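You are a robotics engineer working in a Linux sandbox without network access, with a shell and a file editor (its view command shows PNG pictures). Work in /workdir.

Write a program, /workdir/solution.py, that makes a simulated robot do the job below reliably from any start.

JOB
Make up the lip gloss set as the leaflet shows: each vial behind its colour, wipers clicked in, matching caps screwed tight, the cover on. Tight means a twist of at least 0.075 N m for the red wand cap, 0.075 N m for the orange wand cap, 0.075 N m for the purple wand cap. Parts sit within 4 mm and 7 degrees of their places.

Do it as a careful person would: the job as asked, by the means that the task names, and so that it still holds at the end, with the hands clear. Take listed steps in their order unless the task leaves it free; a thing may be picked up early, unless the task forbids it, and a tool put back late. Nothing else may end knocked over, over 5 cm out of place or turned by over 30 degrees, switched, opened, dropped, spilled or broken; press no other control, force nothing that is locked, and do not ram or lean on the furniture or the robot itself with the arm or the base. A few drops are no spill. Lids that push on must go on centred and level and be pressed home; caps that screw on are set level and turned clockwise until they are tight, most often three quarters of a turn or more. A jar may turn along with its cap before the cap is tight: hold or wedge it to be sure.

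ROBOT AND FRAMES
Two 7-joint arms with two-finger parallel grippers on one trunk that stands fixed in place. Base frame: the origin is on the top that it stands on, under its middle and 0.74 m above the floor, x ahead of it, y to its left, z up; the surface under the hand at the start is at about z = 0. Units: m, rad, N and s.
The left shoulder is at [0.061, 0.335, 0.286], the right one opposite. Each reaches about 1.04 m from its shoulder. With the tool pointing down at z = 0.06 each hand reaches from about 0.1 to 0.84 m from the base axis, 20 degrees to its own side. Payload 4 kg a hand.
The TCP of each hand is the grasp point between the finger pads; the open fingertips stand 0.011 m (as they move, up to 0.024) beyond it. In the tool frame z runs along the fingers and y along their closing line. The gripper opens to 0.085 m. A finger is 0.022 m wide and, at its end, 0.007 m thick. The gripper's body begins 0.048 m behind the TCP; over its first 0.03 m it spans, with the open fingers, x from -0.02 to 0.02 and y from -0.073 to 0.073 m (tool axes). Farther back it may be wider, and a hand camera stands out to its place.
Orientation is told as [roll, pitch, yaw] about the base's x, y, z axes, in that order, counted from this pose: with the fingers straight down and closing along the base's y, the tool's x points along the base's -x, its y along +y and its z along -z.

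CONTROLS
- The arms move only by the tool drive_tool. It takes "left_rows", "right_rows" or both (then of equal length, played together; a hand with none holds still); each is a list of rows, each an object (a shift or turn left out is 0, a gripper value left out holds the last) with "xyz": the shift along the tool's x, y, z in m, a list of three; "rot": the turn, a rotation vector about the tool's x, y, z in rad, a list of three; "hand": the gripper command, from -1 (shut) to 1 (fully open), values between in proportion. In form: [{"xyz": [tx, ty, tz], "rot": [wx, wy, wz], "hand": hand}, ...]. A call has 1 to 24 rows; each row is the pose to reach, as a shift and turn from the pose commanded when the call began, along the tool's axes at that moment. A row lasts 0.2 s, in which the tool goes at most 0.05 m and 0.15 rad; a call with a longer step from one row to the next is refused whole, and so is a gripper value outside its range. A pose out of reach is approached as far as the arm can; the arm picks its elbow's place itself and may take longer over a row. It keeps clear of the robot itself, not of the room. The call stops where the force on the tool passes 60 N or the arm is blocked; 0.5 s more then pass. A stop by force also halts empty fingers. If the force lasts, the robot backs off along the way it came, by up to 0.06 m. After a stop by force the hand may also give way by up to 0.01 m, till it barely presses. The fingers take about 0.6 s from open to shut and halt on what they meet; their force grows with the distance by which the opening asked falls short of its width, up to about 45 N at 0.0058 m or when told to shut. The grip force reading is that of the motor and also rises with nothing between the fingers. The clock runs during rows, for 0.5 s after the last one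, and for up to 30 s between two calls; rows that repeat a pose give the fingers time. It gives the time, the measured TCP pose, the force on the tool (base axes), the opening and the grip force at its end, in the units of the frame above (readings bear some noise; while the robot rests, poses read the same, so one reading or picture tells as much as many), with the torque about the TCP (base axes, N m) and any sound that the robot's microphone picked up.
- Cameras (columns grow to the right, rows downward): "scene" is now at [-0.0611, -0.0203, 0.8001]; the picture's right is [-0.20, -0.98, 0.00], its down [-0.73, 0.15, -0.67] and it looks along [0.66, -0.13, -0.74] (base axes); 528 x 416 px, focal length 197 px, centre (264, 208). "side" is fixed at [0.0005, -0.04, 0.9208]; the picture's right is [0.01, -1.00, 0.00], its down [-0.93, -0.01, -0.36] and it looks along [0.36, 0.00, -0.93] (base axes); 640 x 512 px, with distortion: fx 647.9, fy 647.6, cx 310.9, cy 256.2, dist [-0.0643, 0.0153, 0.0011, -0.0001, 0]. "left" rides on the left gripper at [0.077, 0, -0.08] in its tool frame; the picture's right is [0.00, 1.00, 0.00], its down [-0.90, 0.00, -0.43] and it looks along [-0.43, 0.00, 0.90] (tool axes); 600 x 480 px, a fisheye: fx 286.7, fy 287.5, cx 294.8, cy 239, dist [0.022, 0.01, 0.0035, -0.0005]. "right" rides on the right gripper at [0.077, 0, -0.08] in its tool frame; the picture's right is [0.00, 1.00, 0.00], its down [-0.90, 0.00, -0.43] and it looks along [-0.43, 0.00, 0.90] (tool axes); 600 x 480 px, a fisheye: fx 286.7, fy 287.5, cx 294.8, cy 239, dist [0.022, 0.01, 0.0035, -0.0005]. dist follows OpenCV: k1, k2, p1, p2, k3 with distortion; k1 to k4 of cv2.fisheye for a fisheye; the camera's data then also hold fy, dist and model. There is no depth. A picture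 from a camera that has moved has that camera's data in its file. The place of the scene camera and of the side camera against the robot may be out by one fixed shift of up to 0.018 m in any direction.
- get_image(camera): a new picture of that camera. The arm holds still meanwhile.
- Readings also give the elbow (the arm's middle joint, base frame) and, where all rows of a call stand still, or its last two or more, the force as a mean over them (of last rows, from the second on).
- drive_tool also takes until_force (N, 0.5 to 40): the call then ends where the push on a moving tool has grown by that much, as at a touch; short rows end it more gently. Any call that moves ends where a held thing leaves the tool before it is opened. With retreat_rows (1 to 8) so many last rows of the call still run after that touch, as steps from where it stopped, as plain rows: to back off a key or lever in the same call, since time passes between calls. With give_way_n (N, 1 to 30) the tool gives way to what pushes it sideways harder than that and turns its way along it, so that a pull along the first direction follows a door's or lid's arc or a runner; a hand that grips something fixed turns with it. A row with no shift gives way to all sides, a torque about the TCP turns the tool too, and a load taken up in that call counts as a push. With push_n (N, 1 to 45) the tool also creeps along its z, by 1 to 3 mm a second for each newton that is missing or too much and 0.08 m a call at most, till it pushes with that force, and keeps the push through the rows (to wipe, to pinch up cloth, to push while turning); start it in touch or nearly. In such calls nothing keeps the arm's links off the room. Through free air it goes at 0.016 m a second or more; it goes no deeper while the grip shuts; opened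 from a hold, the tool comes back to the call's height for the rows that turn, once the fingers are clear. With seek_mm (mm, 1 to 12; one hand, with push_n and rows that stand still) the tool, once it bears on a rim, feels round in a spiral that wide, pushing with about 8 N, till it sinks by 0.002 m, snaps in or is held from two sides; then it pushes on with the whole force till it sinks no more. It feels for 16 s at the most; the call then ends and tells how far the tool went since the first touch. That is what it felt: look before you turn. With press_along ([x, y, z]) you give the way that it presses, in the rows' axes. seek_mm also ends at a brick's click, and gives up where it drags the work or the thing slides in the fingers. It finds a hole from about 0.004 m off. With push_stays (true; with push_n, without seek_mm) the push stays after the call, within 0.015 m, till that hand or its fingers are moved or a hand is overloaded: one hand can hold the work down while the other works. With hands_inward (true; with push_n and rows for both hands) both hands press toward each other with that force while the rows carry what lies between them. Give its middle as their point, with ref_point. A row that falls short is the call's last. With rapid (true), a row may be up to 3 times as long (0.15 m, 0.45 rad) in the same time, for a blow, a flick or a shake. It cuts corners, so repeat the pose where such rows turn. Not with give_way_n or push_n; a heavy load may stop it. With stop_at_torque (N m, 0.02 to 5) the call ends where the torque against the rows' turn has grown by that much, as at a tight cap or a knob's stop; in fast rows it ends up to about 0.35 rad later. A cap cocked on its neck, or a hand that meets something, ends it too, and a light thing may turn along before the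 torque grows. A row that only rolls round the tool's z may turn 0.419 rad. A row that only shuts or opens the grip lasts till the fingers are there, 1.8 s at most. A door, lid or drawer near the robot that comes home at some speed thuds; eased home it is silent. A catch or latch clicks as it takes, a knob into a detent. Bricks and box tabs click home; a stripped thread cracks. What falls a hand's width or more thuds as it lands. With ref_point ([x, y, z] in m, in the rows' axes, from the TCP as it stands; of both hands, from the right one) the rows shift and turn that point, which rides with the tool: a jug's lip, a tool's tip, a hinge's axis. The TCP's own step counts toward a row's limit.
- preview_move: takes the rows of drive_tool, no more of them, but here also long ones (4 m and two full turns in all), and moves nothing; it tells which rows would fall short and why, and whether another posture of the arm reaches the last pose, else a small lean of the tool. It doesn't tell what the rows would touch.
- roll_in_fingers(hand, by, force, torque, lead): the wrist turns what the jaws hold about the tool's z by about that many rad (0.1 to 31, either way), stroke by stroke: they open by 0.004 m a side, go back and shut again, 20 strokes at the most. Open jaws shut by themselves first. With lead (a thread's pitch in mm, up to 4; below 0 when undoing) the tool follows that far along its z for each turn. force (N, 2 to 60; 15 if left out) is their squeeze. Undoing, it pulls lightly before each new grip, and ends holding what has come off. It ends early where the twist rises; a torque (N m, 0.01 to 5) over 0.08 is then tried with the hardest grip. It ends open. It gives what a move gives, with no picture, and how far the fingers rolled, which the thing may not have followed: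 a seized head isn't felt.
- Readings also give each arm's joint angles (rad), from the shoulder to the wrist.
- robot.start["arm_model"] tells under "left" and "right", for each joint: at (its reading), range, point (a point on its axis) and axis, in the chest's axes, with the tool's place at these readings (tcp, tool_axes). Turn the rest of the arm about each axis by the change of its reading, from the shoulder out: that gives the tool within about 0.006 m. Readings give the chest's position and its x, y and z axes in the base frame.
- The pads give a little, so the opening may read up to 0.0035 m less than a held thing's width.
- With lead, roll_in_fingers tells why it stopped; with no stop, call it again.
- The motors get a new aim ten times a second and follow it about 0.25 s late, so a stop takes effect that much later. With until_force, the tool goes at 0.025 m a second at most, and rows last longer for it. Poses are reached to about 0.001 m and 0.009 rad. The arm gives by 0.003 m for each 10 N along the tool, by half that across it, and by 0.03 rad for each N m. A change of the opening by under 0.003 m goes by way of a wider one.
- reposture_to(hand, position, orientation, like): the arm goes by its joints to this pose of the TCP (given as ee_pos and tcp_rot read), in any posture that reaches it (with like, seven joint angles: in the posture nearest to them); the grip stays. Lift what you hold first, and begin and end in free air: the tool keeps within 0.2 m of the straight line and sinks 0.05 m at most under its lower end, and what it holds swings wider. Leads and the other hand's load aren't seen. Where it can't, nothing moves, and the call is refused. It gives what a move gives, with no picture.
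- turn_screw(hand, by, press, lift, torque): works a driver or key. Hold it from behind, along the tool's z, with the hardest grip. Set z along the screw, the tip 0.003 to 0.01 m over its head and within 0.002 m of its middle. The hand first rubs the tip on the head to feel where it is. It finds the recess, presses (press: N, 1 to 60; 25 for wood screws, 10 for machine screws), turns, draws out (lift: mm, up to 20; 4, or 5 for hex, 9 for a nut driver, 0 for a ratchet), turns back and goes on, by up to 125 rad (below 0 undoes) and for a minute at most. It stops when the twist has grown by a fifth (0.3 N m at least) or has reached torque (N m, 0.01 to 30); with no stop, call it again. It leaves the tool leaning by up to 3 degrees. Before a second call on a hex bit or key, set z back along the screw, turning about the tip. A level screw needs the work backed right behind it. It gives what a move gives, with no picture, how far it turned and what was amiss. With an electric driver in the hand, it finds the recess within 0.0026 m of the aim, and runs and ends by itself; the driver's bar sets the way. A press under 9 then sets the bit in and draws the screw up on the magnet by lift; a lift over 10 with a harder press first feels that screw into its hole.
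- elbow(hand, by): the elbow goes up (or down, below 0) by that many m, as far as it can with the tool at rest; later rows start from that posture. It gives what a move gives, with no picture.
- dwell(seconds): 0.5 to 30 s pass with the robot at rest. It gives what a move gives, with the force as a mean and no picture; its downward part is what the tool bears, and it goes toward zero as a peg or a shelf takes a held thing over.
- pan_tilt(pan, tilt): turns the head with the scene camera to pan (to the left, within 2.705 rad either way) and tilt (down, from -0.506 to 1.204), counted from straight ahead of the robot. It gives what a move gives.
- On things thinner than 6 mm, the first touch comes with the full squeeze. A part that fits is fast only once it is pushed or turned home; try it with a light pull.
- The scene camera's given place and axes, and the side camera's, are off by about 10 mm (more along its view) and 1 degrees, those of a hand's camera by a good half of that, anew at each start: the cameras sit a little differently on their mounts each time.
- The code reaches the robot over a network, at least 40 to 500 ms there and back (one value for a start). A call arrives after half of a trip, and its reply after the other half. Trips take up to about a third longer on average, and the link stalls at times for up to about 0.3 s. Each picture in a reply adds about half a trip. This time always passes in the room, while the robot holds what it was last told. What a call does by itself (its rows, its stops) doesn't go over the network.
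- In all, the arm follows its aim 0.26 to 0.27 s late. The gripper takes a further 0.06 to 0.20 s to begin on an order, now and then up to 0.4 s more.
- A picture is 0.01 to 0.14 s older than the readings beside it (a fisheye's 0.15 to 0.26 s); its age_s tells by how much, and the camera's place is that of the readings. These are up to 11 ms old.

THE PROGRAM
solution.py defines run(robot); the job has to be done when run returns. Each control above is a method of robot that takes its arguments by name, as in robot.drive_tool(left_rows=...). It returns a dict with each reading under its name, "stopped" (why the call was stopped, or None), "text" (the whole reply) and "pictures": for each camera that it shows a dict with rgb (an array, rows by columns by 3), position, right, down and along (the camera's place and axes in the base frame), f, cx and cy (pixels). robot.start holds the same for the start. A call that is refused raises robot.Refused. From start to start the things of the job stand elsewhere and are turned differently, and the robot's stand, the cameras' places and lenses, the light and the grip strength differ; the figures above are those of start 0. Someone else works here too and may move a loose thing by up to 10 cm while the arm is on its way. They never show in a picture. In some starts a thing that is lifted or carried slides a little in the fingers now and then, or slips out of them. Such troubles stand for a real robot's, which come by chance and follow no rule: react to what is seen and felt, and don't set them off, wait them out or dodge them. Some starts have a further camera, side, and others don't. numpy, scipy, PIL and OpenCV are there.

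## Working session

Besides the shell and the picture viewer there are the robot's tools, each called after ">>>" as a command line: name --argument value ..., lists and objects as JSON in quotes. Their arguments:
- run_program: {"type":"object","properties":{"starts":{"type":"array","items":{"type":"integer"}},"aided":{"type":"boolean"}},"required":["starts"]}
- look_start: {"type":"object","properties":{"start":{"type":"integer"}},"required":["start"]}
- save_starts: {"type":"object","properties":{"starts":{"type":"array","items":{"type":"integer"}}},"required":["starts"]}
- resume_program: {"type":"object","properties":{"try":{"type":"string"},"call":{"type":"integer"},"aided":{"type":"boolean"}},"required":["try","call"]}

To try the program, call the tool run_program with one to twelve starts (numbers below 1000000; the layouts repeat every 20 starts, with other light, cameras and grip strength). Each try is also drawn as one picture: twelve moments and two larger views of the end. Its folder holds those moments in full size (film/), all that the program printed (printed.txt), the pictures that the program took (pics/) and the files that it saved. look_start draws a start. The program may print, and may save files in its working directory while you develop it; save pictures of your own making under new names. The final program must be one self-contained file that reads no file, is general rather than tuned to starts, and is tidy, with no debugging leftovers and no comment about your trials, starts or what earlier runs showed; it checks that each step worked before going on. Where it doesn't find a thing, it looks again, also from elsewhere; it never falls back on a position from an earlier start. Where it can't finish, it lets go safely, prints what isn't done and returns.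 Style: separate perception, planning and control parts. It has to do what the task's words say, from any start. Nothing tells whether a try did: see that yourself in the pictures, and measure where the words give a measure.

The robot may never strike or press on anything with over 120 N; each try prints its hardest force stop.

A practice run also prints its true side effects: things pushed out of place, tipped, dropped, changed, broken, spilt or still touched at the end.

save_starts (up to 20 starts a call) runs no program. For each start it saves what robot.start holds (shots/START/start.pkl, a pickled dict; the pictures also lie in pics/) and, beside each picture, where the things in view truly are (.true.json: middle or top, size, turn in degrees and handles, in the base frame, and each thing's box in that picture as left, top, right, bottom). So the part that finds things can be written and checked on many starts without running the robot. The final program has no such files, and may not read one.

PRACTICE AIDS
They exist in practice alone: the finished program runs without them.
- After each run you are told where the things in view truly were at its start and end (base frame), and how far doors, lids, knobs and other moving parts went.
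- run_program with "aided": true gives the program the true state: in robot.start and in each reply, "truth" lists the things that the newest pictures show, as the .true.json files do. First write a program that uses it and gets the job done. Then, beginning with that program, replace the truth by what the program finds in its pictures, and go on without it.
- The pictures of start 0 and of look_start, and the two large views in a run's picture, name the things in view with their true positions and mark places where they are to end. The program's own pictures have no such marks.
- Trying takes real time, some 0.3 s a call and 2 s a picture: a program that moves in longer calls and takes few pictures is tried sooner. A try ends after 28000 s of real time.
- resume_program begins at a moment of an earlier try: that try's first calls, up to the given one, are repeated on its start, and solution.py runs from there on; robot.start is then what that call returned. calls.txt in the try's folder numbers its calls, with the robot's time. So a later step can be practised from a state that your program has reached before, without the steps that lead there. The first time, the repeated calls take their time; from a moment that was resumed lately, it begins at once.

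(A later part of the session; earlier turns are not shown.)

```bash
cd /workdir/dev && ls -la . old && cat mk.sh && cat p0_head.py
```

```text
.:
total 180
drwxr-xr-x 3 agent agent  4096 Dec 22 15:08 .
drwxr-xr-x 8 agent agent  4096 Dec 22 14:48 ..
-rw-r--r-- 1 agent agent   665 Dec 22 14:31 a5.py
-rw-r--r-- 1 agent agent  1515 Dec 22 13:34 col.py
-rw-r--r-- 1 agent agent  2277 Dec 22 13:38 dbg.py
-rw-r--r-- 1 agent agent  2476 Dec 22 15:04 dv.py
-rw-r--r-- 1 agent agent  2331 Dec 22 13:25 e1.py
-rw-r--r-- 1 agent agent  2231 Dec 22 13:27 e2.py
-rw-r--r-- 1 agent agent  6775 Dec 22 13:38 e3.py
-rw-r--r-- 1 agent agent  3721 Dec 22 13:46 e4.py
-rw-r--r-- 1 agent agent  5458 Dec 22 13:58 e5.py
-rw-r--r-- 1 agent agent  3292 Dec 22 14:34 e6.py
-rw-r--r-- 1 agent agent  1705 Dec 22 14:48 e7.py
-rw-r--r-- 1 agent agent  1033 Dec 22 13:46 eh.py
-rw-r--r-- 1 agent agent  2579 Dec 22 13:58 eh5.py
-rw-r--r-- 1 agent agent  1191 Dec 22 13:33 g2.py
-rw-r--r-- 1 agent agent  1068 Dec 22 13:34 g3.py
-rw-r--r-- 1 agent agent  2534 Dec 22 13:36 g4.py
-rw-r--r-- 1 agent agent  3747 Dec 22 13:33 geo.py
-rw-r--r-- 1 agent agent  3022 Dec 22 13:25 lib0.py
-rw-r--r-- 1 agent agent   936 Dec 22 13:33 m.py
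-rwxr-xr-x 1 agent agent   277 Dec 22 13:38 mk.sh
-rw-r--r-- 1 agent agent   631 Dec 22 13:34 mt.pkl
drwxr-xr-x 2 agent agent  4096 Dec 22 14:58 old
-rw-r--r-- 1 agent agent  6547 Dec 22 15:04 p0_head.py
-rw-r--r-- 1 agent agent 14640 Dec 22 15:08 p1_see.py
-rw-r--r-- 1 agent agent 13388 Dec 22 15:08 p2_find.py
-rw-r--r-- 1 agent agent  3646 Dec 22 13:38 p3_plan.py
-rw-r--r-- 1 agent agent  6347 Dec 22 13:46 p4_ctrl.py
-rw-r--r-- 1 agent agent   873 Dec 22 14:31 swivel.py
-rw-r--r-- 1 agent agent  1666 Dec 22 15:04 t1.py
-rw-r--r-- 1 agent agent  1153 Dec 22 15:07 t2.py
-rw-r--r-- 1 agent agent  1594 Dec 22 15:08 t3.py
-rwxr-xr-x 1 agent agent   170 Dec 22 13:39 tr.sh
-rwxr-xr-x 1 agent agent   148 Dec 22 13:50 trf.sh

old:
total 44
drwxr-xr-x 2 agent agent  4096 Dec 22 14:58 .
drwxr-xr-x 3 agent agent  4096 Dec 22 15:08 ..
-rw-r--r-- 1 agent agent  5219 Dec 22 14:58 p0_head.py
-rw-r--r-- 1 agent agent 14685 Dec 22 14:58 p1_see.py
-rw-r--r-- 1 agent agent  3646 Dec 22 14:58 p3_plan.py
-rw-r--r-- 1 agent agent  6347 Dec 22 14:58 p4_ctrl.py
#!/bin/bash
# mk.sh            -> final solution.py ; mk.sh dbg [exp.py] -> with tracing
cd /workdir/dev
if [ "$1" = dbg ]; then cat p[0-9]_*.py $2 dbg.py > ../solution.py; else cat p[0-9]_*.py > ../solution.py; fi
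python3 -m py_compile ../solution.py && rm -rf ../__pycache__
"""Make up the lip gloss set: vials into the stand, wipers clicked in, caps screwed tight, cover on.

Perception fits the parts' outlines to pictures of the hand cameras, whose mounts are calibrated
on the stand.  Planning chooses the hand, the grasp and the path.  Control drives the arms.
The job ties them together and checks each step by sight and by touch.

Poses are 4 x 4 matrices in the base frame; units are m, rad and N.
"""
import itertools
from dataclasses import dataclass
from functools import cached_property

import cv2
import numpy as np
from scipy.ndimage import gaussian_filter1d
from scipy.spatial.transform import Rotation

# ======================================================================================
# Dimensions
# ======================================================================================

COLOURS = ("red", "orange", "purple")
SIDES = ("left", "right")

BOARD_TOP = 0.009
BOARD_RIM = 0.007
VIAL_FELT_HALF = (0.093, 0.073)
WAND_FELT_HALF = (0.093, 0.083)
RACK_CORNERS = ((-0.078, -0.060, 0.0), (0.078, -0.030, 0.064))

LEAFLET_HALF = 0.21
LEAFLET_HEIGHT = 0.305
LEAFLET_LEAN = np.radians(30)
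LEAFLET_DEPTH = 0.193

STAND_HALF = (0.062, 0.018)
STAND_TOP = 0.030
PLINTH_HALF = (0.069, 0.025)
PLINTH_TOP = 0.012
SOCKET_HALF = 0.0115
SOCKET_FLOOR = 0.013
SOCKETS = (-0.042, 0.0, 0.042)
LABEL_LEVEL = 0.020

VIAL_HALF = 0.0109
VIAL_SHOULDER = 0.060
VIAL_HEIGHT = 0.070
NECK_RADIUS = 0.008
NECK_BORE = 0.0057

WIPER_RADIUS = 0.0072
WIPER_BORE = 0.0045
WIPER_BODY = 0.0056
WIPER_FOOT = 0.004
WIPER_FLANGE = 0.0122
WIPER_HEIGHT = 0.015
WIPER_SEAT = 0.058

CAP_RADIUS = 0.0109
CAP_HEIGHT = 0.0306
CAP_BAND = 0.004
CAP_RESTING = 0.0656
CAP_SEAT = 0.0604
WAND_RADIUS = 0.0019
WAND_LENGTH = 0.050

COVER_HALF = (0.065, 0.021)
COVER_HEIGHT = 0.098
BADGE_RADIUS = 0.009

FULL_OPENING = 0.085
CAMERA_PLACE = (0.077, 0.0, -0.080)
CAMERA_PITCH = np.radians(25.5)

# ======================================================================================
# Geometry
# ======================================================================================

UP = np.array([0.0, 0.0, 1.0])
TOOL_DOWN = np.diag([-1.0, 1.0, -1.0, 1.0])


def frame(position=(0, 0, 0), rotation=np.eye(3)):
    pose = np.eye(4)
    pose[:3, :3], pose[:3, 3] = rotation, position
    return pose


def shift(x=0.0, y=0.0, z=0.0):
    return frame((x, y, z))


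def turn(x=0.0, y=0.0, z=0.0):
    """The turn by a rotation vector."""
    return frame(rotation=Rotation.from_rotvec([x, y, z]).as_matrix())


def inverse(pose):
    return frame(-pose[:3, :3].T @ pose[:3, 3], pose[:3, :3].T)


def apply(pose, points):
    return np.asarray(points, float) @ pose[:3, :3].T + pose[:3, 3]


def rotation_vector(pose):
    return Rotation.from_matrix(pose[:3, :3]).as_rotvec()


def nudged(pose, step):
    """The pose after a shift and a turn (six numbers) along its own axes."""
    return pose @ shift(*step[:3]) @ turn(*step[3:])


def raised(pose, height):
    return shift(z=height) @ pose


def heading(pose):
    return np.arctan2(pose[1, 0], pose[0, 0])


def tilt(pose):
    return np.arccos(np.clip(pose[2, 2], -1, 1))


def wrap(angle):
    return (angle + np.pi) % (2 * np.pi) - np.pi


def length(vectors):
    return np.linalg.norm(vectors, axis=-1)


def unit(vectors):
    return vectors / (length(vectors)[..., None] + 1e-12)


def ramp(values, low, high):
    return np.clip((values - low) / (high - low), 0, 1)


def tool_pose(position, yaw=0.0, lean=0.0, roll=0.0):
    """A tool pose counted from straight down; a positive lean brings the camera on top."""
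    return frame(position, Rotation.from_euler("xyz", [roll, lean, yaw]).as_matrix()) @ TOOL_DOWN


def tool_angles(pose):
    """Yaw, lean and roll of a tool pose."""
    return Rotation.from_matrix((pose @ TOOL_DOWN)[:3, :3]).as_euler("xyz")[::-1]


def fingertip_reach(opening):
    """How far the fingertips stand beyond the TCP; they swing forward as the gripper shuts."""
    return 0.024 - 0.057 + np.sqrt(0.057 ** 2 - (opening / 2 - 0.006) ** 2)


@dataclass
class Box:
    """A box between two corners that are given in its own frame."""
    pose: np.ndarray
    low: tuple
    high: tuple

    def moved(self, pose):
        return Box(pose @ self.pose, self.low, self.high)

    def grown(self, margin):
        return Box(self.pose, np.subtract(self.low, margin), np.add(self.high, margin))

    def corners(self):
        return apply(self.pose, list(itertools.product(*zip(self.low, self.high))))

    def distance(self, points):
        """Distance of each point from the box, below zero inside it."""
        local = apply(inverse(self.pose), points)
        beyond = np.maximum(np.subtract(self.low, local), local - self.high)
        return length(np.maximum(beyond, 0)) + np.minimum(beyond.max(-1), 0)

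    def hides(self, eye, points):
        """For each point, whether the box lies between it and the eye."""
        to_local = inverse(self.pose)
        start = apply(to_local, eye)
        way = apply(to_local, points) - start + 1e-12
        first, second = (self.low - start) / way, (self.high - start) / way
        enter, leave = np.minimum(first, second).max(-1), np.maximum(first, second).min(-1)
        return (enter < leave) & (enter < 1) & (leave > 0)


def block(half_x, half_y, bottom, top):
    return Box(np.eye(4), (-half_x, -half_y, bottom), (half_x, half_y, top))


def circle(radius, z, count=28):
    angles = np.linspace(0, 2 * np.pi, count, endpoint=False)
    return np.c_[radius * np.cos(angles), radius * np.sin(angles), np.full(count, z)]


def rectangle(half_x, half_y, z, x=0.0):
    return np.array([(x + i * half_x, j * half_y, z) for i, j in ((1, 1), (-1, 1), (-1, -1), (1, -1))])


def cylinder(radius, bottom, top):
    return np.r_[circle(radius, bottom), circle(radius, top)]


def lattice(*axes):
    return np.array(list(itertools.product(*axes)), float)


def spins(count):
    """Evenly spaced turns about the z axis."""
    return [turn(z=2 * np.pi * k / count) for k in range(count)]


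def finger_boxes(opening):
    """The fingers and the gripper's palm, in the tool frame."""
    gap, tip = opening / 2, fingertip_reach(opening)
    finger = [((-0.011, gap, tip - 0.038), (0.011, gap + 0.008, tip)),
              ((-0.011, gap + 0.008, tip - 0.038), (0.011, gap + 0.016, tip - 0.018)),
              ((-0.019, gap + 0.002, -0.048), (0.019, gap + 0.036, tip - 0.036))]
    boxes = [Box(spin, *corners) for spin in spins(2) for corners in finger]
    return boxes + [block(0.02, 0.073, -0.078, -0.048)]
```

```bash
cd /workdir/dev && cat p1_see.py
```

```text
# ======================================================================================
# Perception: cameras and pictures
# ======================================================================================

TABLE_COLOUR = np.array([139.0, 120.0, 92.5])
HUES = {"red": (-17, 20), "orange": (-53, -24), "purple": (32, 80)}
CUES = {"light": (0.1, 0.5, 0.4),     # brightness, with white well above wood and copper
        "grey": (-1.33, 0.0, 2.0),    # zero on wood in any light, above it on paper and felt
        "tint": (1.18, -2.0, 0.82)}   # zero on wood and on greys, above it on the gloss colours


class HandCamera:
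    """A fisheye on a gripper.  Its mount and its colour balance are learnt during the run."""

    def __init__(self, picture):
        self.focal = np.array([picture["f"], picture["fy"]])
        self.centre = np.array([picture["cx"], picture["cy"]])
        self.size = picture["rgb"].shape[:2]
        self.warp = np.r_[np.asarray(picture["dist"])[::-1], 1.0]
        self.mount = shift(*CAMERA_PLACE) @ turn(y=-CAMERA_PITCH) @ turn(z=np.pi / 2)
        self.gain = None

    def balance(self, rgb):
        """Set the gains from the table's wood, which fills most of a picture from above."""
        pixels = cv2.blur(rgb[:len(rgb) * 5 // 8], (5, 5)).reshape(-1, 3) + 1.0
        red, blue = np.log(pixels[:, [0, 2]] / pixels[:, [1]]).T
        lit = pixels[:, 1] > 30
        warmth = red - blue
        wood = lit & (abs(warmth - np.percentile(warmth[lit], 65)) < 0.15)
        level = np.median(pixels[wood, 1]) * np.exp([np.median(red[wood]), 0, np.median(blue[wood])])
        self.gain = (TABLE_COLOUR / level).astype(np.float32)

    def pixels(self, points):
        radius = length(points[..., :2]) + 1e-12
        angle = np.arctan2(radius, points[..., 2])
        scale = angle * np.polyval(self.warp, angle ** 2) / radius
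        return self.centre + self.focal * points[..., :2] * scale[..., None]

    def rays(self, pixels):
        flat = (np.asarray(pixels, float) - self.centre) / self.focal
        angle = radius = length(flat)
        for _ in range(6):
            angle = radius / np.polyval(self.warp, angle ** 2)
        return np.concatenate([unit(flat) * np.sin(angle)[..., None], np.cos(angle)[..., None]], -1)


def sample(image, pixels):
    """Bilinear samples of an image at an array of pixel places."""
    grid = np.asarray(pixels, np.float32)
    rows = grid.reshape(len(grid), -1, 2)
    values = cv2.remap(image, rows, None, cv2.INTER_LINEAR, borderMode=cv2.BORDER_REPLICATE)
    return values.reshape(grid.shape[:-1] + image.shape[2:])


class Viewpoint:
    """A hand camera at a tool pose, with the hand and its load in front of it."""

    def __init__(self, camera, tool, opening, load=()):
        self.camera, self.tool, self.opening = camera, tool, opening
        self.hand = [box.grown(0.0005).moved(tool) for box in finger_boxes(opening)]
        self.load = [box.moved(tool) for box in load]

    @property
    def pose(self):
        return self.tool @ self.camera.mount

    @property
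    def eye(self):
        return self.pose[:3, 3]

    def project(self, points):
        return self.camera.pixels(apply(inverse(self.pose), points))

    def rays(self, pixels):
        return self.camera.rays(pixels) @ self.pose[:3, :3].T

    def shows(self, points, screens=()):
        """For each point, whether it is in the picture and behind neither the hand nor a screen."""
        pixels = self.project(points)
        rows, columns = self.camera.size
        seen = ((pixels > 4) & (pixels < (columns - 5, 0.88 * rows))).all(-1)
        seen &= length((pixels - self.camera.centre) / self.camera.focal) < 1.1
        for box in (*self.hand, *self.load, *screens):
            seen &= ~box.hides(self.eye, points)
        return seen


class View(Viewpoint):
    """A picture with the viewpoint that it was taken from."""

    def __init__(self, camera, rgb, tool, opening, load=()):
        super().__init__(camera, tool, opening, load)
        if camera.gain is None:
            camera.balance(rgb)
        self.rgb = rgb.astype(np.float32) * camera.gain
        self.images = {cue: self.rgb @ np.float32(weights) for cue, weights in CUES.items()}
        self.images.update(dict.fromkeys(COLOURS, self.images["tint"]), any=self.rgb)

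    @cached_property
    def paint(self):
        """For white and for each gloss colour, how much each pixel looks like it (0 to 1)."""
        smooth = cv2.GaussianBlur(self.rgb, (0, 0), 0.7)
        logs = np.log(smooth + 3)
        red, blue = logs[..., 0] - logs[..., 1], logs[..., 2] - logs[..., 1]
        hue = np.degrees(np.arctan2(blue, red))
        vivid = ramp(red + 0.48 * blue, 0.08, 0.17) * ramp(logs.max(-1), np.log(28), np.log(40))
        paint = {colour: vivid * ramp(hue, low - 4, low) * ramp(hue, high + 4, high)
                 for colour, (low, high) in HUES.items()}
        around = cv2.medianBlur(np.uint8(np.minimum(smooth[..., 2], 255)), 51)
        paint["white"] = ramp(red - blue, 0.25, 0.15) * ramp(smooth[..., 2] / (around + 10.0), 1.1, 1.3)
        return {name: np.float32(share) for name, share in paint.items()}

    @cached_property
    def haze(self):
        """The paints, blurred so that thin fringes fade and near misses still count."""
        return {name: cv2.GaussianBlur(share, (0, 0), 2.0) for name, share in self.paint.items()}


# ======================================================================================
# Perception: outlines and their fit to pictures
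# ======================================================================================

@dataclass
class Stroke:
    """Directed edges in a thing's frame.  The cue names the image that is stronger on their
    left as seen; "any" stands for a change of colour of either sign."""
    starts: np.ndarray
    ends: np.ndarray
    cue: str

    def spread(self, counts):
        """So many points on each edge, with their directions."""
        counts = np.clip(counts, 1, 40).astype(int)
        edge = np.repeat(np.arange(len(counts)), counts)
        share = np.concatenate([np.arange(1, count + 1) / (count + 1) for count in counts])
        ways = (self.ends - self.starts)[edge]
        return self.starts[edge] + share[:, None] * ways, ways

    def surrounds(self, eye, points):
        """For each point, whether the eye sees it inside this convex loop."""
        return ((points - eye) @ np.cross(self.ends - eye, self.starts - eye).T > 0).all(1)


def loop(corners, cue):
    return Stroke(corners, np.roll(corners, -1, 0), cue)


def silhouette(corners, eye, cue):
    """The outline of a convex body as seen from the eye."""
    along = unit(corners.mean(0) - eye)
    across = unit(np.cross(along, np.eye(3)[np.argmin(abs(along))]))
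    rays = corners - eye
    flat = np.c_[rays @ across, rays @ np.cross(across, along)] / (rays @ along)[:, None]
    return loop(corners[cv2.convexHull(np.float32(1000 * flat), returnPoints=False).ravel()], cue)


@dataclass
class Shape:
    """What a thing looks like: strokes on its top, and the joint silhouette of convex bodies,
    each given as its corners and its cue."""
    middle: tuple
    marks: tuple = ()
    bodies: tuple = ()

    def outline(self, eye, spacing=0.0105):
        """Points at an angular spacing, their directions and the cue, for each stroke in sight."""
        rims = [silhouette(corners, eye, cue) for corners, cue in self.bodies]
        marks = self.marks if unit(eye - self.middle)[2] > 0.4 else ()
        for k, stroke in enumerate((*rims, *marks)):
            angles = length(unit(stroke.ends - eye) - unit(stroke.starts - eye))
            points, ways = stroke.spread(angles / spacing - 1)
            free = np.ones(len(points), bool)
            for rim in rims:
                if k < len(rims) and rim is not stroke:
                    free &= ~rim.surrounds(eye, points)
            yield points[free], ways[free], stroke.cue


@dataclass
class Edges:
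    """Points of an outline (in the thing's frame) and the picture's edges matched to them."""
    view: View
    points: np.ndarray
    pixels: np.ndarray
    normals: np.ndarray
    found: np.ndarray

    def misses(self, pose):
        """How many pixels each point lies outside its edge."""
        return ((self.view.project(apply(pose, self.points)) - self.pixels) * self.normals).sum(1)

    def slopes(self, pose, pivot):
        """How the misses change as the points shift and turn along the axes of a pivot pose."""
        points = apply(pose, self.points)
        moved = self.view.project(points[:, None] + 1e-5 * pivot[:3, :3].T)
        along = ((moved - self.view.project(points)[:, None]) * self.normals[:, None]).sum(-1) / 1e-5
        return np.c_[along, np.cross(apply(inverse(pivot), points), along)]


def nearest_edges(view, pixels, normals, cue, reach):
    """Along each normal, the offset of the likeliest edge within reach, and whether there is one."""
    per_pixel, margin = 4, 10
    offsets = np.arange(-int(reach * per_pixel) - margin, int(reach * per_pixel) + margin + 1) / per_pixel
    lines = pixels[:, None] + offsets[:, None] * normals[:, None]
    aside = np.c_[normals[:, 1], -normals[:, 0]][:, None]
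    profiles = sum(sample(view.images[cue], lines + k * aside) for k in (-1, 0, 1)) / 3
    fall = -gaussian_filter1d(profiles, 0.65 * per_pixel, axis=1, order=1) * per_pixel
    if cue == "any":
        fall = length(fall)
    peaks = (fall >= np.roll(fall, 1, 1)) & (fall > np.roll(fall, -1, 1)) & (abs(offsets) <= reach)
    peaks &= fall > {"light": 4.0, "any": 2.5}.get(cue, 2.0)
    if cue in COLOURS:
        paint = sample(view.paint[cue], lines)
        peaks &= np.roll(paint, 6, 1) - np.roll(paint, -margin, 1) > 0.3
    merit = peaks * np.sqrt(abs(fall)) * np.exp(-0.5 * (offsets / reach) ** 2)
    rows, best = np.arange(len(pixels)), merit.argmax(1)
    before, at, after = (fall[rows, best + k] for k in (-1, 0, 1))
    between = np.clip(0.5 * (before - after) / np.minimum(before - 2 * at + after, -1e-6), -1, 1)
    return offsets[best] + between / per_pixel, merit[rows, best] > 0


def match_edges(view, shape, pose, reach, screens=()):
    columns = [[np.zeros((0, 3))], [np.zeros((0, 2))], [np.zeros((0, 2))], [np.zeros(0, bool)]]
    for points, ways, cue in shape.outline(apply(inverse(pose), view.eye)):
        seen = view.shows(apply(pose, points), screens)
        if seen.any():
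            points, ways = points[seen], ways[seen]
            pixels = view.project(apply(pose, points))
            tangents = unit(view.project(apply(pose, points + 1e-3 * ways)) - pixels)
            normals = np.c_[-tangents[:, 1], tangents[:, 0]]
            offsets, found = nearest_edges(view, pixels, normals, cue, reach)
            for column, values in zip(columns, (points, pixels + offsets[:, None] * normals, normals, found)):
                column.append(values)
    return Edges(view, *map(np.concatenate, columns))


@dataclass
class Fit:
    """A fitted pose with the edges that each view offered."""
    pose: np.ndarray
    edges: list

    @cached_property
    def hits(self):
        """For each view, which of its outline points lie on an edge."""
        limits = [max(1.2, 0.0005 * e.view.camera.focal[0] / length(e.view.eye - self.pose[:3, 3]))
                  for e in self.edges]
        return [e.found & (abs(e.misses(self.pose)) < limit) for e, limit in zip(self.edges, limits)]

    @property
    def support(self):
        """The share of the visible outline that lies on edges."""
        hits = np.concatenate(self.hits)
        return hits.sum() / max(len(hits), 16)

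    @property
    def witnesses(self):
        """How many views bear the pose out."""
        return sum(hits.sum() >= max(8, 0.4 * len(hits)) for hits in self.hits)


def freedom(across=0.02, height=1e-5, tip=1e-5, spin=0.3):
    """How far a fit may shift and turn a thing, as standard deviations along level axes."""
    return np.array([across, across, height, tip, tip, spin])


def robust_step(slopes, misses, scale, gone, allowed):
    """One Gauss-Newton step that discounts stray edges and holds to a prior."""
    weights = 1 / (1 + (misses / scale) ** 2)
    prior = 1 / allowed ** 2
    normal = slopes.T @ (weights[:, None] * slopes) + np.diag(prior)
    return -np.linalg.solve(normal, slopes.T @ (weights * misses) + prior * gone)


def fit_shape(shape, guess, views, allowed, screens=(), reach=8.0, axes=np.eye(3)):
    """Move a shape from a guess until its outline lies on the views' edges.
    It may shift and turn about its middle, along the given axes, as far as allowed."""
    pivot = frame(apply(guess, shape.middle), axes)
    held, gone = inverse(pivot) @ guess, np.zeros(6)
    reaches = [r for r in (24, 16, 12, 8, 8, 5, 3, 2, 2) if r <= reach]
    for span in reaches:
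        edges = [match_edges(view, shape, pivot @ held, span, screens) for view in views]
        for _ in range(3):
            misses = np.concatenate([e.misses(pivot @ held)[e.found] for e in edges])
            slopes = np.concatenate([e.slopes(pivot @ held, pivot)[e.found] for e in edges])
            step = robust_step(slopes, misses, max(0.4, span / 4), gone, allowed)
            pivot, gone = nudged(pivot, step), gone + step
    return Fit(pivot @ held, edges)


def calibrate_mount(camera, shape, fits):
    """Refine a camera's mount from fits of the resting stand in single views from several poses.
    Returns the stand's pose, or None, with the mount unchanged, if the views disagree."""
    stand, first_mount = shift(*fits[-1].pose[:2, 3]) @ turn(z=heading(fits[-1].pose)), camera.mount
    flips = [turn(z=np.pi * (np.cos(heading(fit.pose) - heading(stand)) < 0)) for fit in fits]
    edges = [match_edges(fit.edges[0].view, shape, fit.pose @ flip, 2) for fit, flip in zip(fits, flips)]
    allowed, gone = np.r_[freedom(0.1, spin=1.0), [0.02] * 6], np.zeros(12)
    for scale in (30, 10, 3, 1, 0.7, 0.5, 0.5, 0.5):
        misses = np.concatenate([e.misses(stand)[e.found] for e in edges])
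        slopes = np.concatenate([np.c_[e.slopes(stand, stand), -e.slopes(stand, e.view.pose)][e.found]
                                 for e in edges])
        step = robust_step(slopes, misses, scale, gone, allowed)
        stand, camera.mount, gone = nudged(stand, step[:6]), nudged(camera.mount, step[6:]), gone + step
        if scale <= 1:
            edges = [match_edges(e.view, shape, stand, 3) for e in edges]
    if min(hits.sum() / max(len(hits), 1) for hits in Fit(stand, edges).hits) < 0.5:
        camera.mount = first_mount
        return None
    return stand
```

```bash
cd /workdir/dev && cat p2_find.py
```

```text
# ======================================================================================
# Perception: the things and how to find them
# ======================================================================================

@dataclass
class Model:
    """One sort of thing.  Things with patches (each a paint and points that show it) are found by
    their blobs, at any of their tilts; the others by the marks on their top, at one of their levels."""
    kind: str
    standing: Shape
    boxes: list
    symmetry: int
    allowed: np.ndarray
    bare: Shape = None
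    patches: tuple = ()
    tilts: tuple = ()
    levels: tuple = (0.0,)
    headings: tuple = tuple(np.radians(np.arange(0, 180, 4)))
    least_support: float = 0.5

    def shape(self, pose):
        """Upright, a thing's lower parts are hidden or in shadow; otherwise it shows in full."""
        return self.bare if self.bare and tilt(pose) > 0.3 else self.standing


def vial_model(colour):
    body = np.r_[block(VIAL_HALF, VIAL_HALF - 0.0006, 0, VIAL_SHOULDER).corners(),
                 block(VIAL_HALF - 0.0006, VIAL_HALF, 0, VIAL_SHOULDER).corners()]
    neck = cylinder(NECK_RADIUS, VIAL_SHOULDER, VIAL_HEIGHT)
    bore = loop(circle(NECK_BORE, VIAL_HEIGHT, 20)[::-1], "light")
    shape = Shape((0, 0, VIAL_SHOULDER / 2), (bore,), ((body, colour), (neck, "any")))
    boxes = [block(VIAL_HALF, VIAL_HALF, 0, VIAL_SHOULDER), block(NECK_RADIUS, NECK_RADIUS, 0, VIAL_HEIGHT)]
    patches = ((colour, lattice((-0.008, 0.008), (-0.008, 0.008), (0.004, 0.02, 0.04, 0.054))),
               ("white", circle(0.007, VIAL_HEIGHT - 0.002, 8)))
    return Model("vial", shape, boxes, 4, freedom(height=0.01, tip=0.02), shape, patches, (0, 30, 60, 90, 180))


def wiper_model():
    bore = loop(circle(WIPER_BORE, WIPER_HEIGHT, 20)[::-1], "light")
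    middle = (0, 0, WIPER_FLANGE)
    ring = Shape(middle, (loop(circle(WIPER_RADIUS, WIPER_HEIGHT), "light"), bore))
    body = np.r_[circle(WIPER_FOOT, 0), cylinder(WIPER_BODY, WIPER_FLANGE / 2, WIPER_FLANGE)]
    bare = Shape(middle, (bore,), ((cylinder(WIPER_RADIUS, WIPER_FLANGE, WIPER_HEIGHT), "any"), (body, "any")))
    return Model("wiper", ring, [block(WIPER_RADIUS, WIPER_RADIUS, 0, WIPER_HEIGHT)], 12,
                 freedom(height=0.01, tip=0.03, spin=1e-5), bare, (("white", circle(WIPER_BODY, 0.014, 8)),),
                 (0, 40, 79, 180), least_support=0.6)


def cap_model(colour):
    middle = (0, 0, CAP_HEIGHT / 2)
    bodies = ((cylinder(CAP_RADIUS, CAP_BAND, CAP_HEIGHT), colour), (cylinder(CAP_RADIUS, 0, CAP_BAND), "any"),
              (cylinder(WAND_RADIUS, -WAND_LENGTH, 0)[::2], "any"))
    boxes = [block(CAP_RADIUS, CAP_RADIUS, 0, CAP_HEIGHT), block(WAND_RADIUS, WAND_RADIUS, -WAND_LENGTH, 0)]
    patches = ((colour, cylinder(0.008, 0.007, 0.028)[::4]), ("white", lattice([0], [0], np.arange(-0.046, 0, 0.006))))
    return Model("cap", Shape(middle, (), bodies[:2]), boxes, 12, freedom(height=0.01, tip=0.01, spin=1e-5),
                 Shape(middle, (), bodies), patches, (0, 30, 55, 78, 90, 105, 130))


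def cover_model():
    top = rectangle(*COVER_HALF, COVER_HEIGHT)
    shape = Shape((0, 0, COVER_HEIGHT), (loop(top, "any"), loop(circle(BADGE_RADIUS, COVER_HEIGHT), "any")),
                  ((np.r_[rectangle(*COVER_HALF, 0), top], "any"),))
    return Model("cover", shape, [block(*COVER_HALF, 0, COVER_HEIGHT)], 2, freedom(height=0.01, tip=0.02), shape,
                 levels=(0.001, BOARD_TOP + 0.001), least_support=0.4)


def stand_model():
    sockets = [loop(rectangle(SOCKET_HALF, SOCKET_HALF, STAND_TOP, x)[::-1], "light") for x in SOCKETS]
    shape = Shape((0, 0, STAND_TOP), (loop(rectangle(*STAND_HALF, STAND_TOP), "light"), *sockets))
    return Model("stand", shape, [block(*STAND_HALF, 0, STAND_TOP), block(*PLINTH_HALF, 0, PLINTH_TOP)], 2, freedom())


def board_model(felt_half, *fittings):
    shape = Shape((0, 0, BOARD_TOP), (loop(rectangle(*felt_half, BOARD_TOP), "grey"),))
    boxes = [block(*np.add(felt_half, BOARD_RIM), 0, BOARD_TOP), *fittings]
    return Model("board", shape, boxes, 2, freedom(), least_support=0.35)


def leaflet_model():
    """The leaflet's frame lies in the middle of its foot, with x pointing away from its reader."""
    lean = turn(y=LEAFLET_LEAN)
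    edge = apply(lean, [(0, y * LEAFLET_HALF, z * LEAFLET_HEIGHT / 3) for y, z in ((1, 1), (1, 0), (-1, 0), (-1, 1))])
    boxes = [Box(lean, (0, -LEAFLET_HALF, 0), (0.02, LEAFLET_HALF, LEAFLET_HEIGHT)),
             Box(np.eye(4), (0.07, -LEAFLET_HALF, 0), (LEAFLET_DEPTH, LEAFLET_HALF, 0.11))]
    return Model("leaflet", Shape((0, 0, 0), (Stroke(edge[:-1], edge[1:], "grey"),)), boxes, 1, freedom(),
                 headings=tuple(np.radians(np.arange(-15, 16))), least_support=0.2)


def refine(model, guess, views, screens=(), reach=8.0):
    """Fit a thing at rest, from a guess at its pose."""
    allowed = model.allowed if tilt(guess) < 0.3 else freedom(height=0.01, tip=0.2)
    fit = fit_shape(model.shape(guess), guess, views, allowed, screens, reach)
    if model.shape(fit.pose) is not model.shape(guess):
        fit = fit_shape(model.shape(fit.pose), fit.pose, views, allowed, screens, 3)
    return fit


def paint_share(views, paint, points, screens=()):
    """How much of those points (along the last axis) that the views show has the paint."""
    seen = np.array([view.shows(points, screens) for view in views])
    shares = np.array([sample(view.haze[paint], view.project(points)) for view in views])
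    return (shares * seen).sum((0, -1)) / np.maximum(seen.sum((0, -1)), 1)


def believable(model, fit):
    views = [edges.view for edges in fit.edges]
    painted = all(paint_share(views, paint, apply(fit.pose, points)) > 0.3 for paint, points in model.patches[:1])
    return painted and fit.support >= model.least_support and fit.witnesses >= min(2, len(views))


def blob_rays(view, paint):
    """Rays to the middles of those blobs of a paint that have the size of a part."""
    _, _, stats, middles = cv2.connectedComponentsWithStats(np.uint8(view.haze[paint] > 0.4))
    widths, areas = stats[:, 2:4].max(1), stats[:, 4]
    return view.rays(middles[(areas > 25) & (widths < (50 if paint == "white" else 200))])


def blob_places(views, paint, screens):
    """Points over the table where the rays to blobs meet, those that most views agree on first."""
    points = []
    for (a, a_rays), (b, b_rays) in itertools.combinations([(v, blob_rays(v, paint)) for v in views], 2):
        for first, second in itertools.product(a_rays, b_rays):
            normal = np.cross(first, second)
            if length(normal) > 0.12:
                s, t, miss = np.linalg.solve(np.c_[first, -second, unit(normal)], b.eye - a.eye)
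                if abs(miss) < 0.009 and 0.06 < min(s, t) and max(s, t) < 0.45:
                    points.append(a.eye + s * first + miss / 2 * unit(normal))
    points = np.reshape(points, (-1, 3))
    points = points[(points[:, 2] > -0.012) & (points[:, 2] < 0.13)]
    for box in screens:
        points = points[box.distance(points) > 0]
    places = []
    while len(points):
        near = length(points[:, None] - points) < 0.009
        members = near[near.sum(1).argmax()]
        places.append(np.median(points[members], 0))
        points = points[~members]
    return places


def attitudes(model, degrees):
    """The ways in which a thing may be turned at a given tilt."""
    if degrees % 180:
        headings = spins(8 if len(model.patches) == 1 else 48)
    else:
        headings = spins(16)[:4 if model.symmetry == 4 else 1]
    return [spin @ turn(y=np.radians(degrees)) for spin in headings]


def blob_guesses(model, views, screens):
    """Batches of likely poses of a painted thing: first upright ones, then fallen ones."""
    places = blob_places(views, model.patches[0][0], screens)[:6]
    for tilts, place in itertools.product((model.tilts[:1], model.tilts[1:]), places):
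        poses = [shift(*place) @ attitude @ shift(*np.negative(model.standing.middle))
                 for degrees in tilts for attitude in attitudes(model, degrees)]
        if len(model.patches) > 1:
            close = nearest_views(views, place, screens)
            main, other = (paint_share(close, paint, np.array([apply(pose, points) for pose in poses]), screens)
                           for paint, points in model.patches)
            poses = [poses[k] for k in np.argsort(-main - other / 2)[:4] if main[k] > 0.3]
        yield poses


MAP_CELL = 0.002
MAP_GRID = np.stack(np.meshgrid(np.arange(-0.05, 0.72, MAP_CELL), np.arange(-0.62, 0.74, MAP_CELL), [0.0],
                                indexing="ij"), -1)[:, :, 0]
DIRECTIONS = np.arange(16) * np.pi / 8


def edge_maps(views, cue, height):
    """For each direction, a map of how well the views agree on such an edge at a given height."""
    totals = np.zeros((len(DIRECTIONS), *MAP_GRID.shape[:2]), np.float32)
    counts = np.zeros(MAP_GRID.shape[:2], np.float32)
    for view in views:
        middle = (view.eye[:2] - MAP_GRID[0, 0, :2]) / MAP_CELL
        radius = 1.2 * (view.eye[2] - height) / MAP_CELL
        window = tuple(slice(max(0, int(m - radius)), int(m + radius)) for m in middle)
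        points = MAP_GRID[window] + (0, 0, height)
        seen = view.shows(points)
        smooth = cv2.GaussianBlur(view.images["grey" if cue == "any" else cue], (0, 0), 1.0)
        fall = -np.stack(np.gradient(sample(smooth, view.project(points))), -1)
        strength, angle = ramp(length(fall), 2, 7) * seen, np.arctan2(fall[..., 1], fall[..., 0])
        for total, direction in zip(totals, DIRECTIONS):
            agreement = np.cos(angle - np.float32(direction))
            edges = strength * ramp(abs(agreement) if cue == "any" else agreement, 0.85, 0.95)
            total[window] += seen * cv2.dilate(np.float32(edges), np.ones((3, 3)))
        counts[window] += seen
    return (totals + 0.02) / (counts + 0.1)


def mark_guesses(model, views, near=None):
    """Likely poses of an upright thing: where the marks on its top best match the views' edges."""
    top, marks = model.standing.middle[2], model.standing.marks
    points, ways = map(np.concatenate, zip(*(m.spread(length(m.ends - m.starts) / 0.007) for m in marks)))
    points, ways = points[points[:, 2] == top], ways[points[:, 2] == top]
    rows, columns = MAP_GRID.shape[:2]
    border = int(length(points[:, :2]).max() / MAP_CELL) + 2
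    wanted = np.float32(1 if near is None else length(MAP_GRID[..., :2] - near[:2]) < 0.13)
    found = []
    for level in model.levels:
        maps = np.pad(edge_maps(views, marks[0].cue, level + top), ((0,), (border,), (border,)))
        for angle in model.headings:
            cells = np.round(apply(turn(z=angle), points)[:, :2] / MAP_CELL).astype(int) + border
            normals = np.round((np.arctan2(-ways[:, 0], ways[:, 1]) + angle) / DIRECTIONS[1]).astype(int)
            score = np.zeros((rows, columns), np.float32)
            for (row, column), normal in zip(cells, normals % len(DIRECTIONS)):
                score += maps[normal, row:row + rows, column:column + columns]
            score = cv2.blur(score, (3, 3)) * wanted
            place = MAP_GRID[np.unravel_index(score.argmax(), score.shape)]
            found.append((score.max(), shift(*place[:2], level) @ turn(z=angle)))
    guesses = []
    for _, pose in sorted(found, key=lambda item: -item[0]):
        if all(length(pose[:3, 3] - other[:3, 3]) > 0.008 for other in guesses):
            guesses.append(pose)
    return guesses[:3]


def nearest_views(views, point, screens=(), count=4):
    """The views that show a point best."""
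    def cost(view):
        return length(view.eye - point) + 1.0 * ~view.shows([point])[0] + 0.2 * ~view.shows([point], screens)[0]
    return sorted(views, key=cost)[:count]


def search(model, views, screens=(), near=None):
    """The best fit of a thing anywhere in the views, or None."""
    batches = blob_guesses(model, views, screens) if model.patches else [mark_guesses(model, views, near)]
    best = None
    for guesses in batches:
        for guess in guesses:
            fit = refine(model, guess, nearest_views(views, apply(guess, model.standing.middle), screens), screens)
            if believable(model, fit) and (best is None or fit.support > best.support):
                best = fit
        if best and best.support > 0.7:
            break
    return best


def read_labels(stand, views, screens=()):
    """How clearly labels show on a stand's front face, and their colours from left to right.
    They are compared with the white between them, which lies in the same light."""
    places = sorted((*SOCKETS, SOCKETS[0] / 2, SOCKETS[2] / 2))
    points = apply(stand, [lattice(x + np.linspace(-0.005, 0.005, 5), [-STAND_HALF[1]], [LABEL_LEVEL])
                           for x in places])
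    facing = [view for view in views
              if unit(apply(inverse(stand), view.eye))[1] < -0.22 and view.shows(points, screens).all()]
    if not facing:
        return 0.0, None
    logs = np.log(np.median([sample(view.rgb, view.project(points)).mean(1) for view in facing], 0) + 3)
    labels = logs[::2] - logs[1::2].mean(0)
    red, blue = (labels[:, [0, 2]] - labels[:, [1]]).T
    by_hue = sorted(COLOURS, key=HUES.get)
    return np.median(red + 0.48 * blue), [by_hue[rank] for rank in np.arctan2(blue, red).argsort().argsort()]
```

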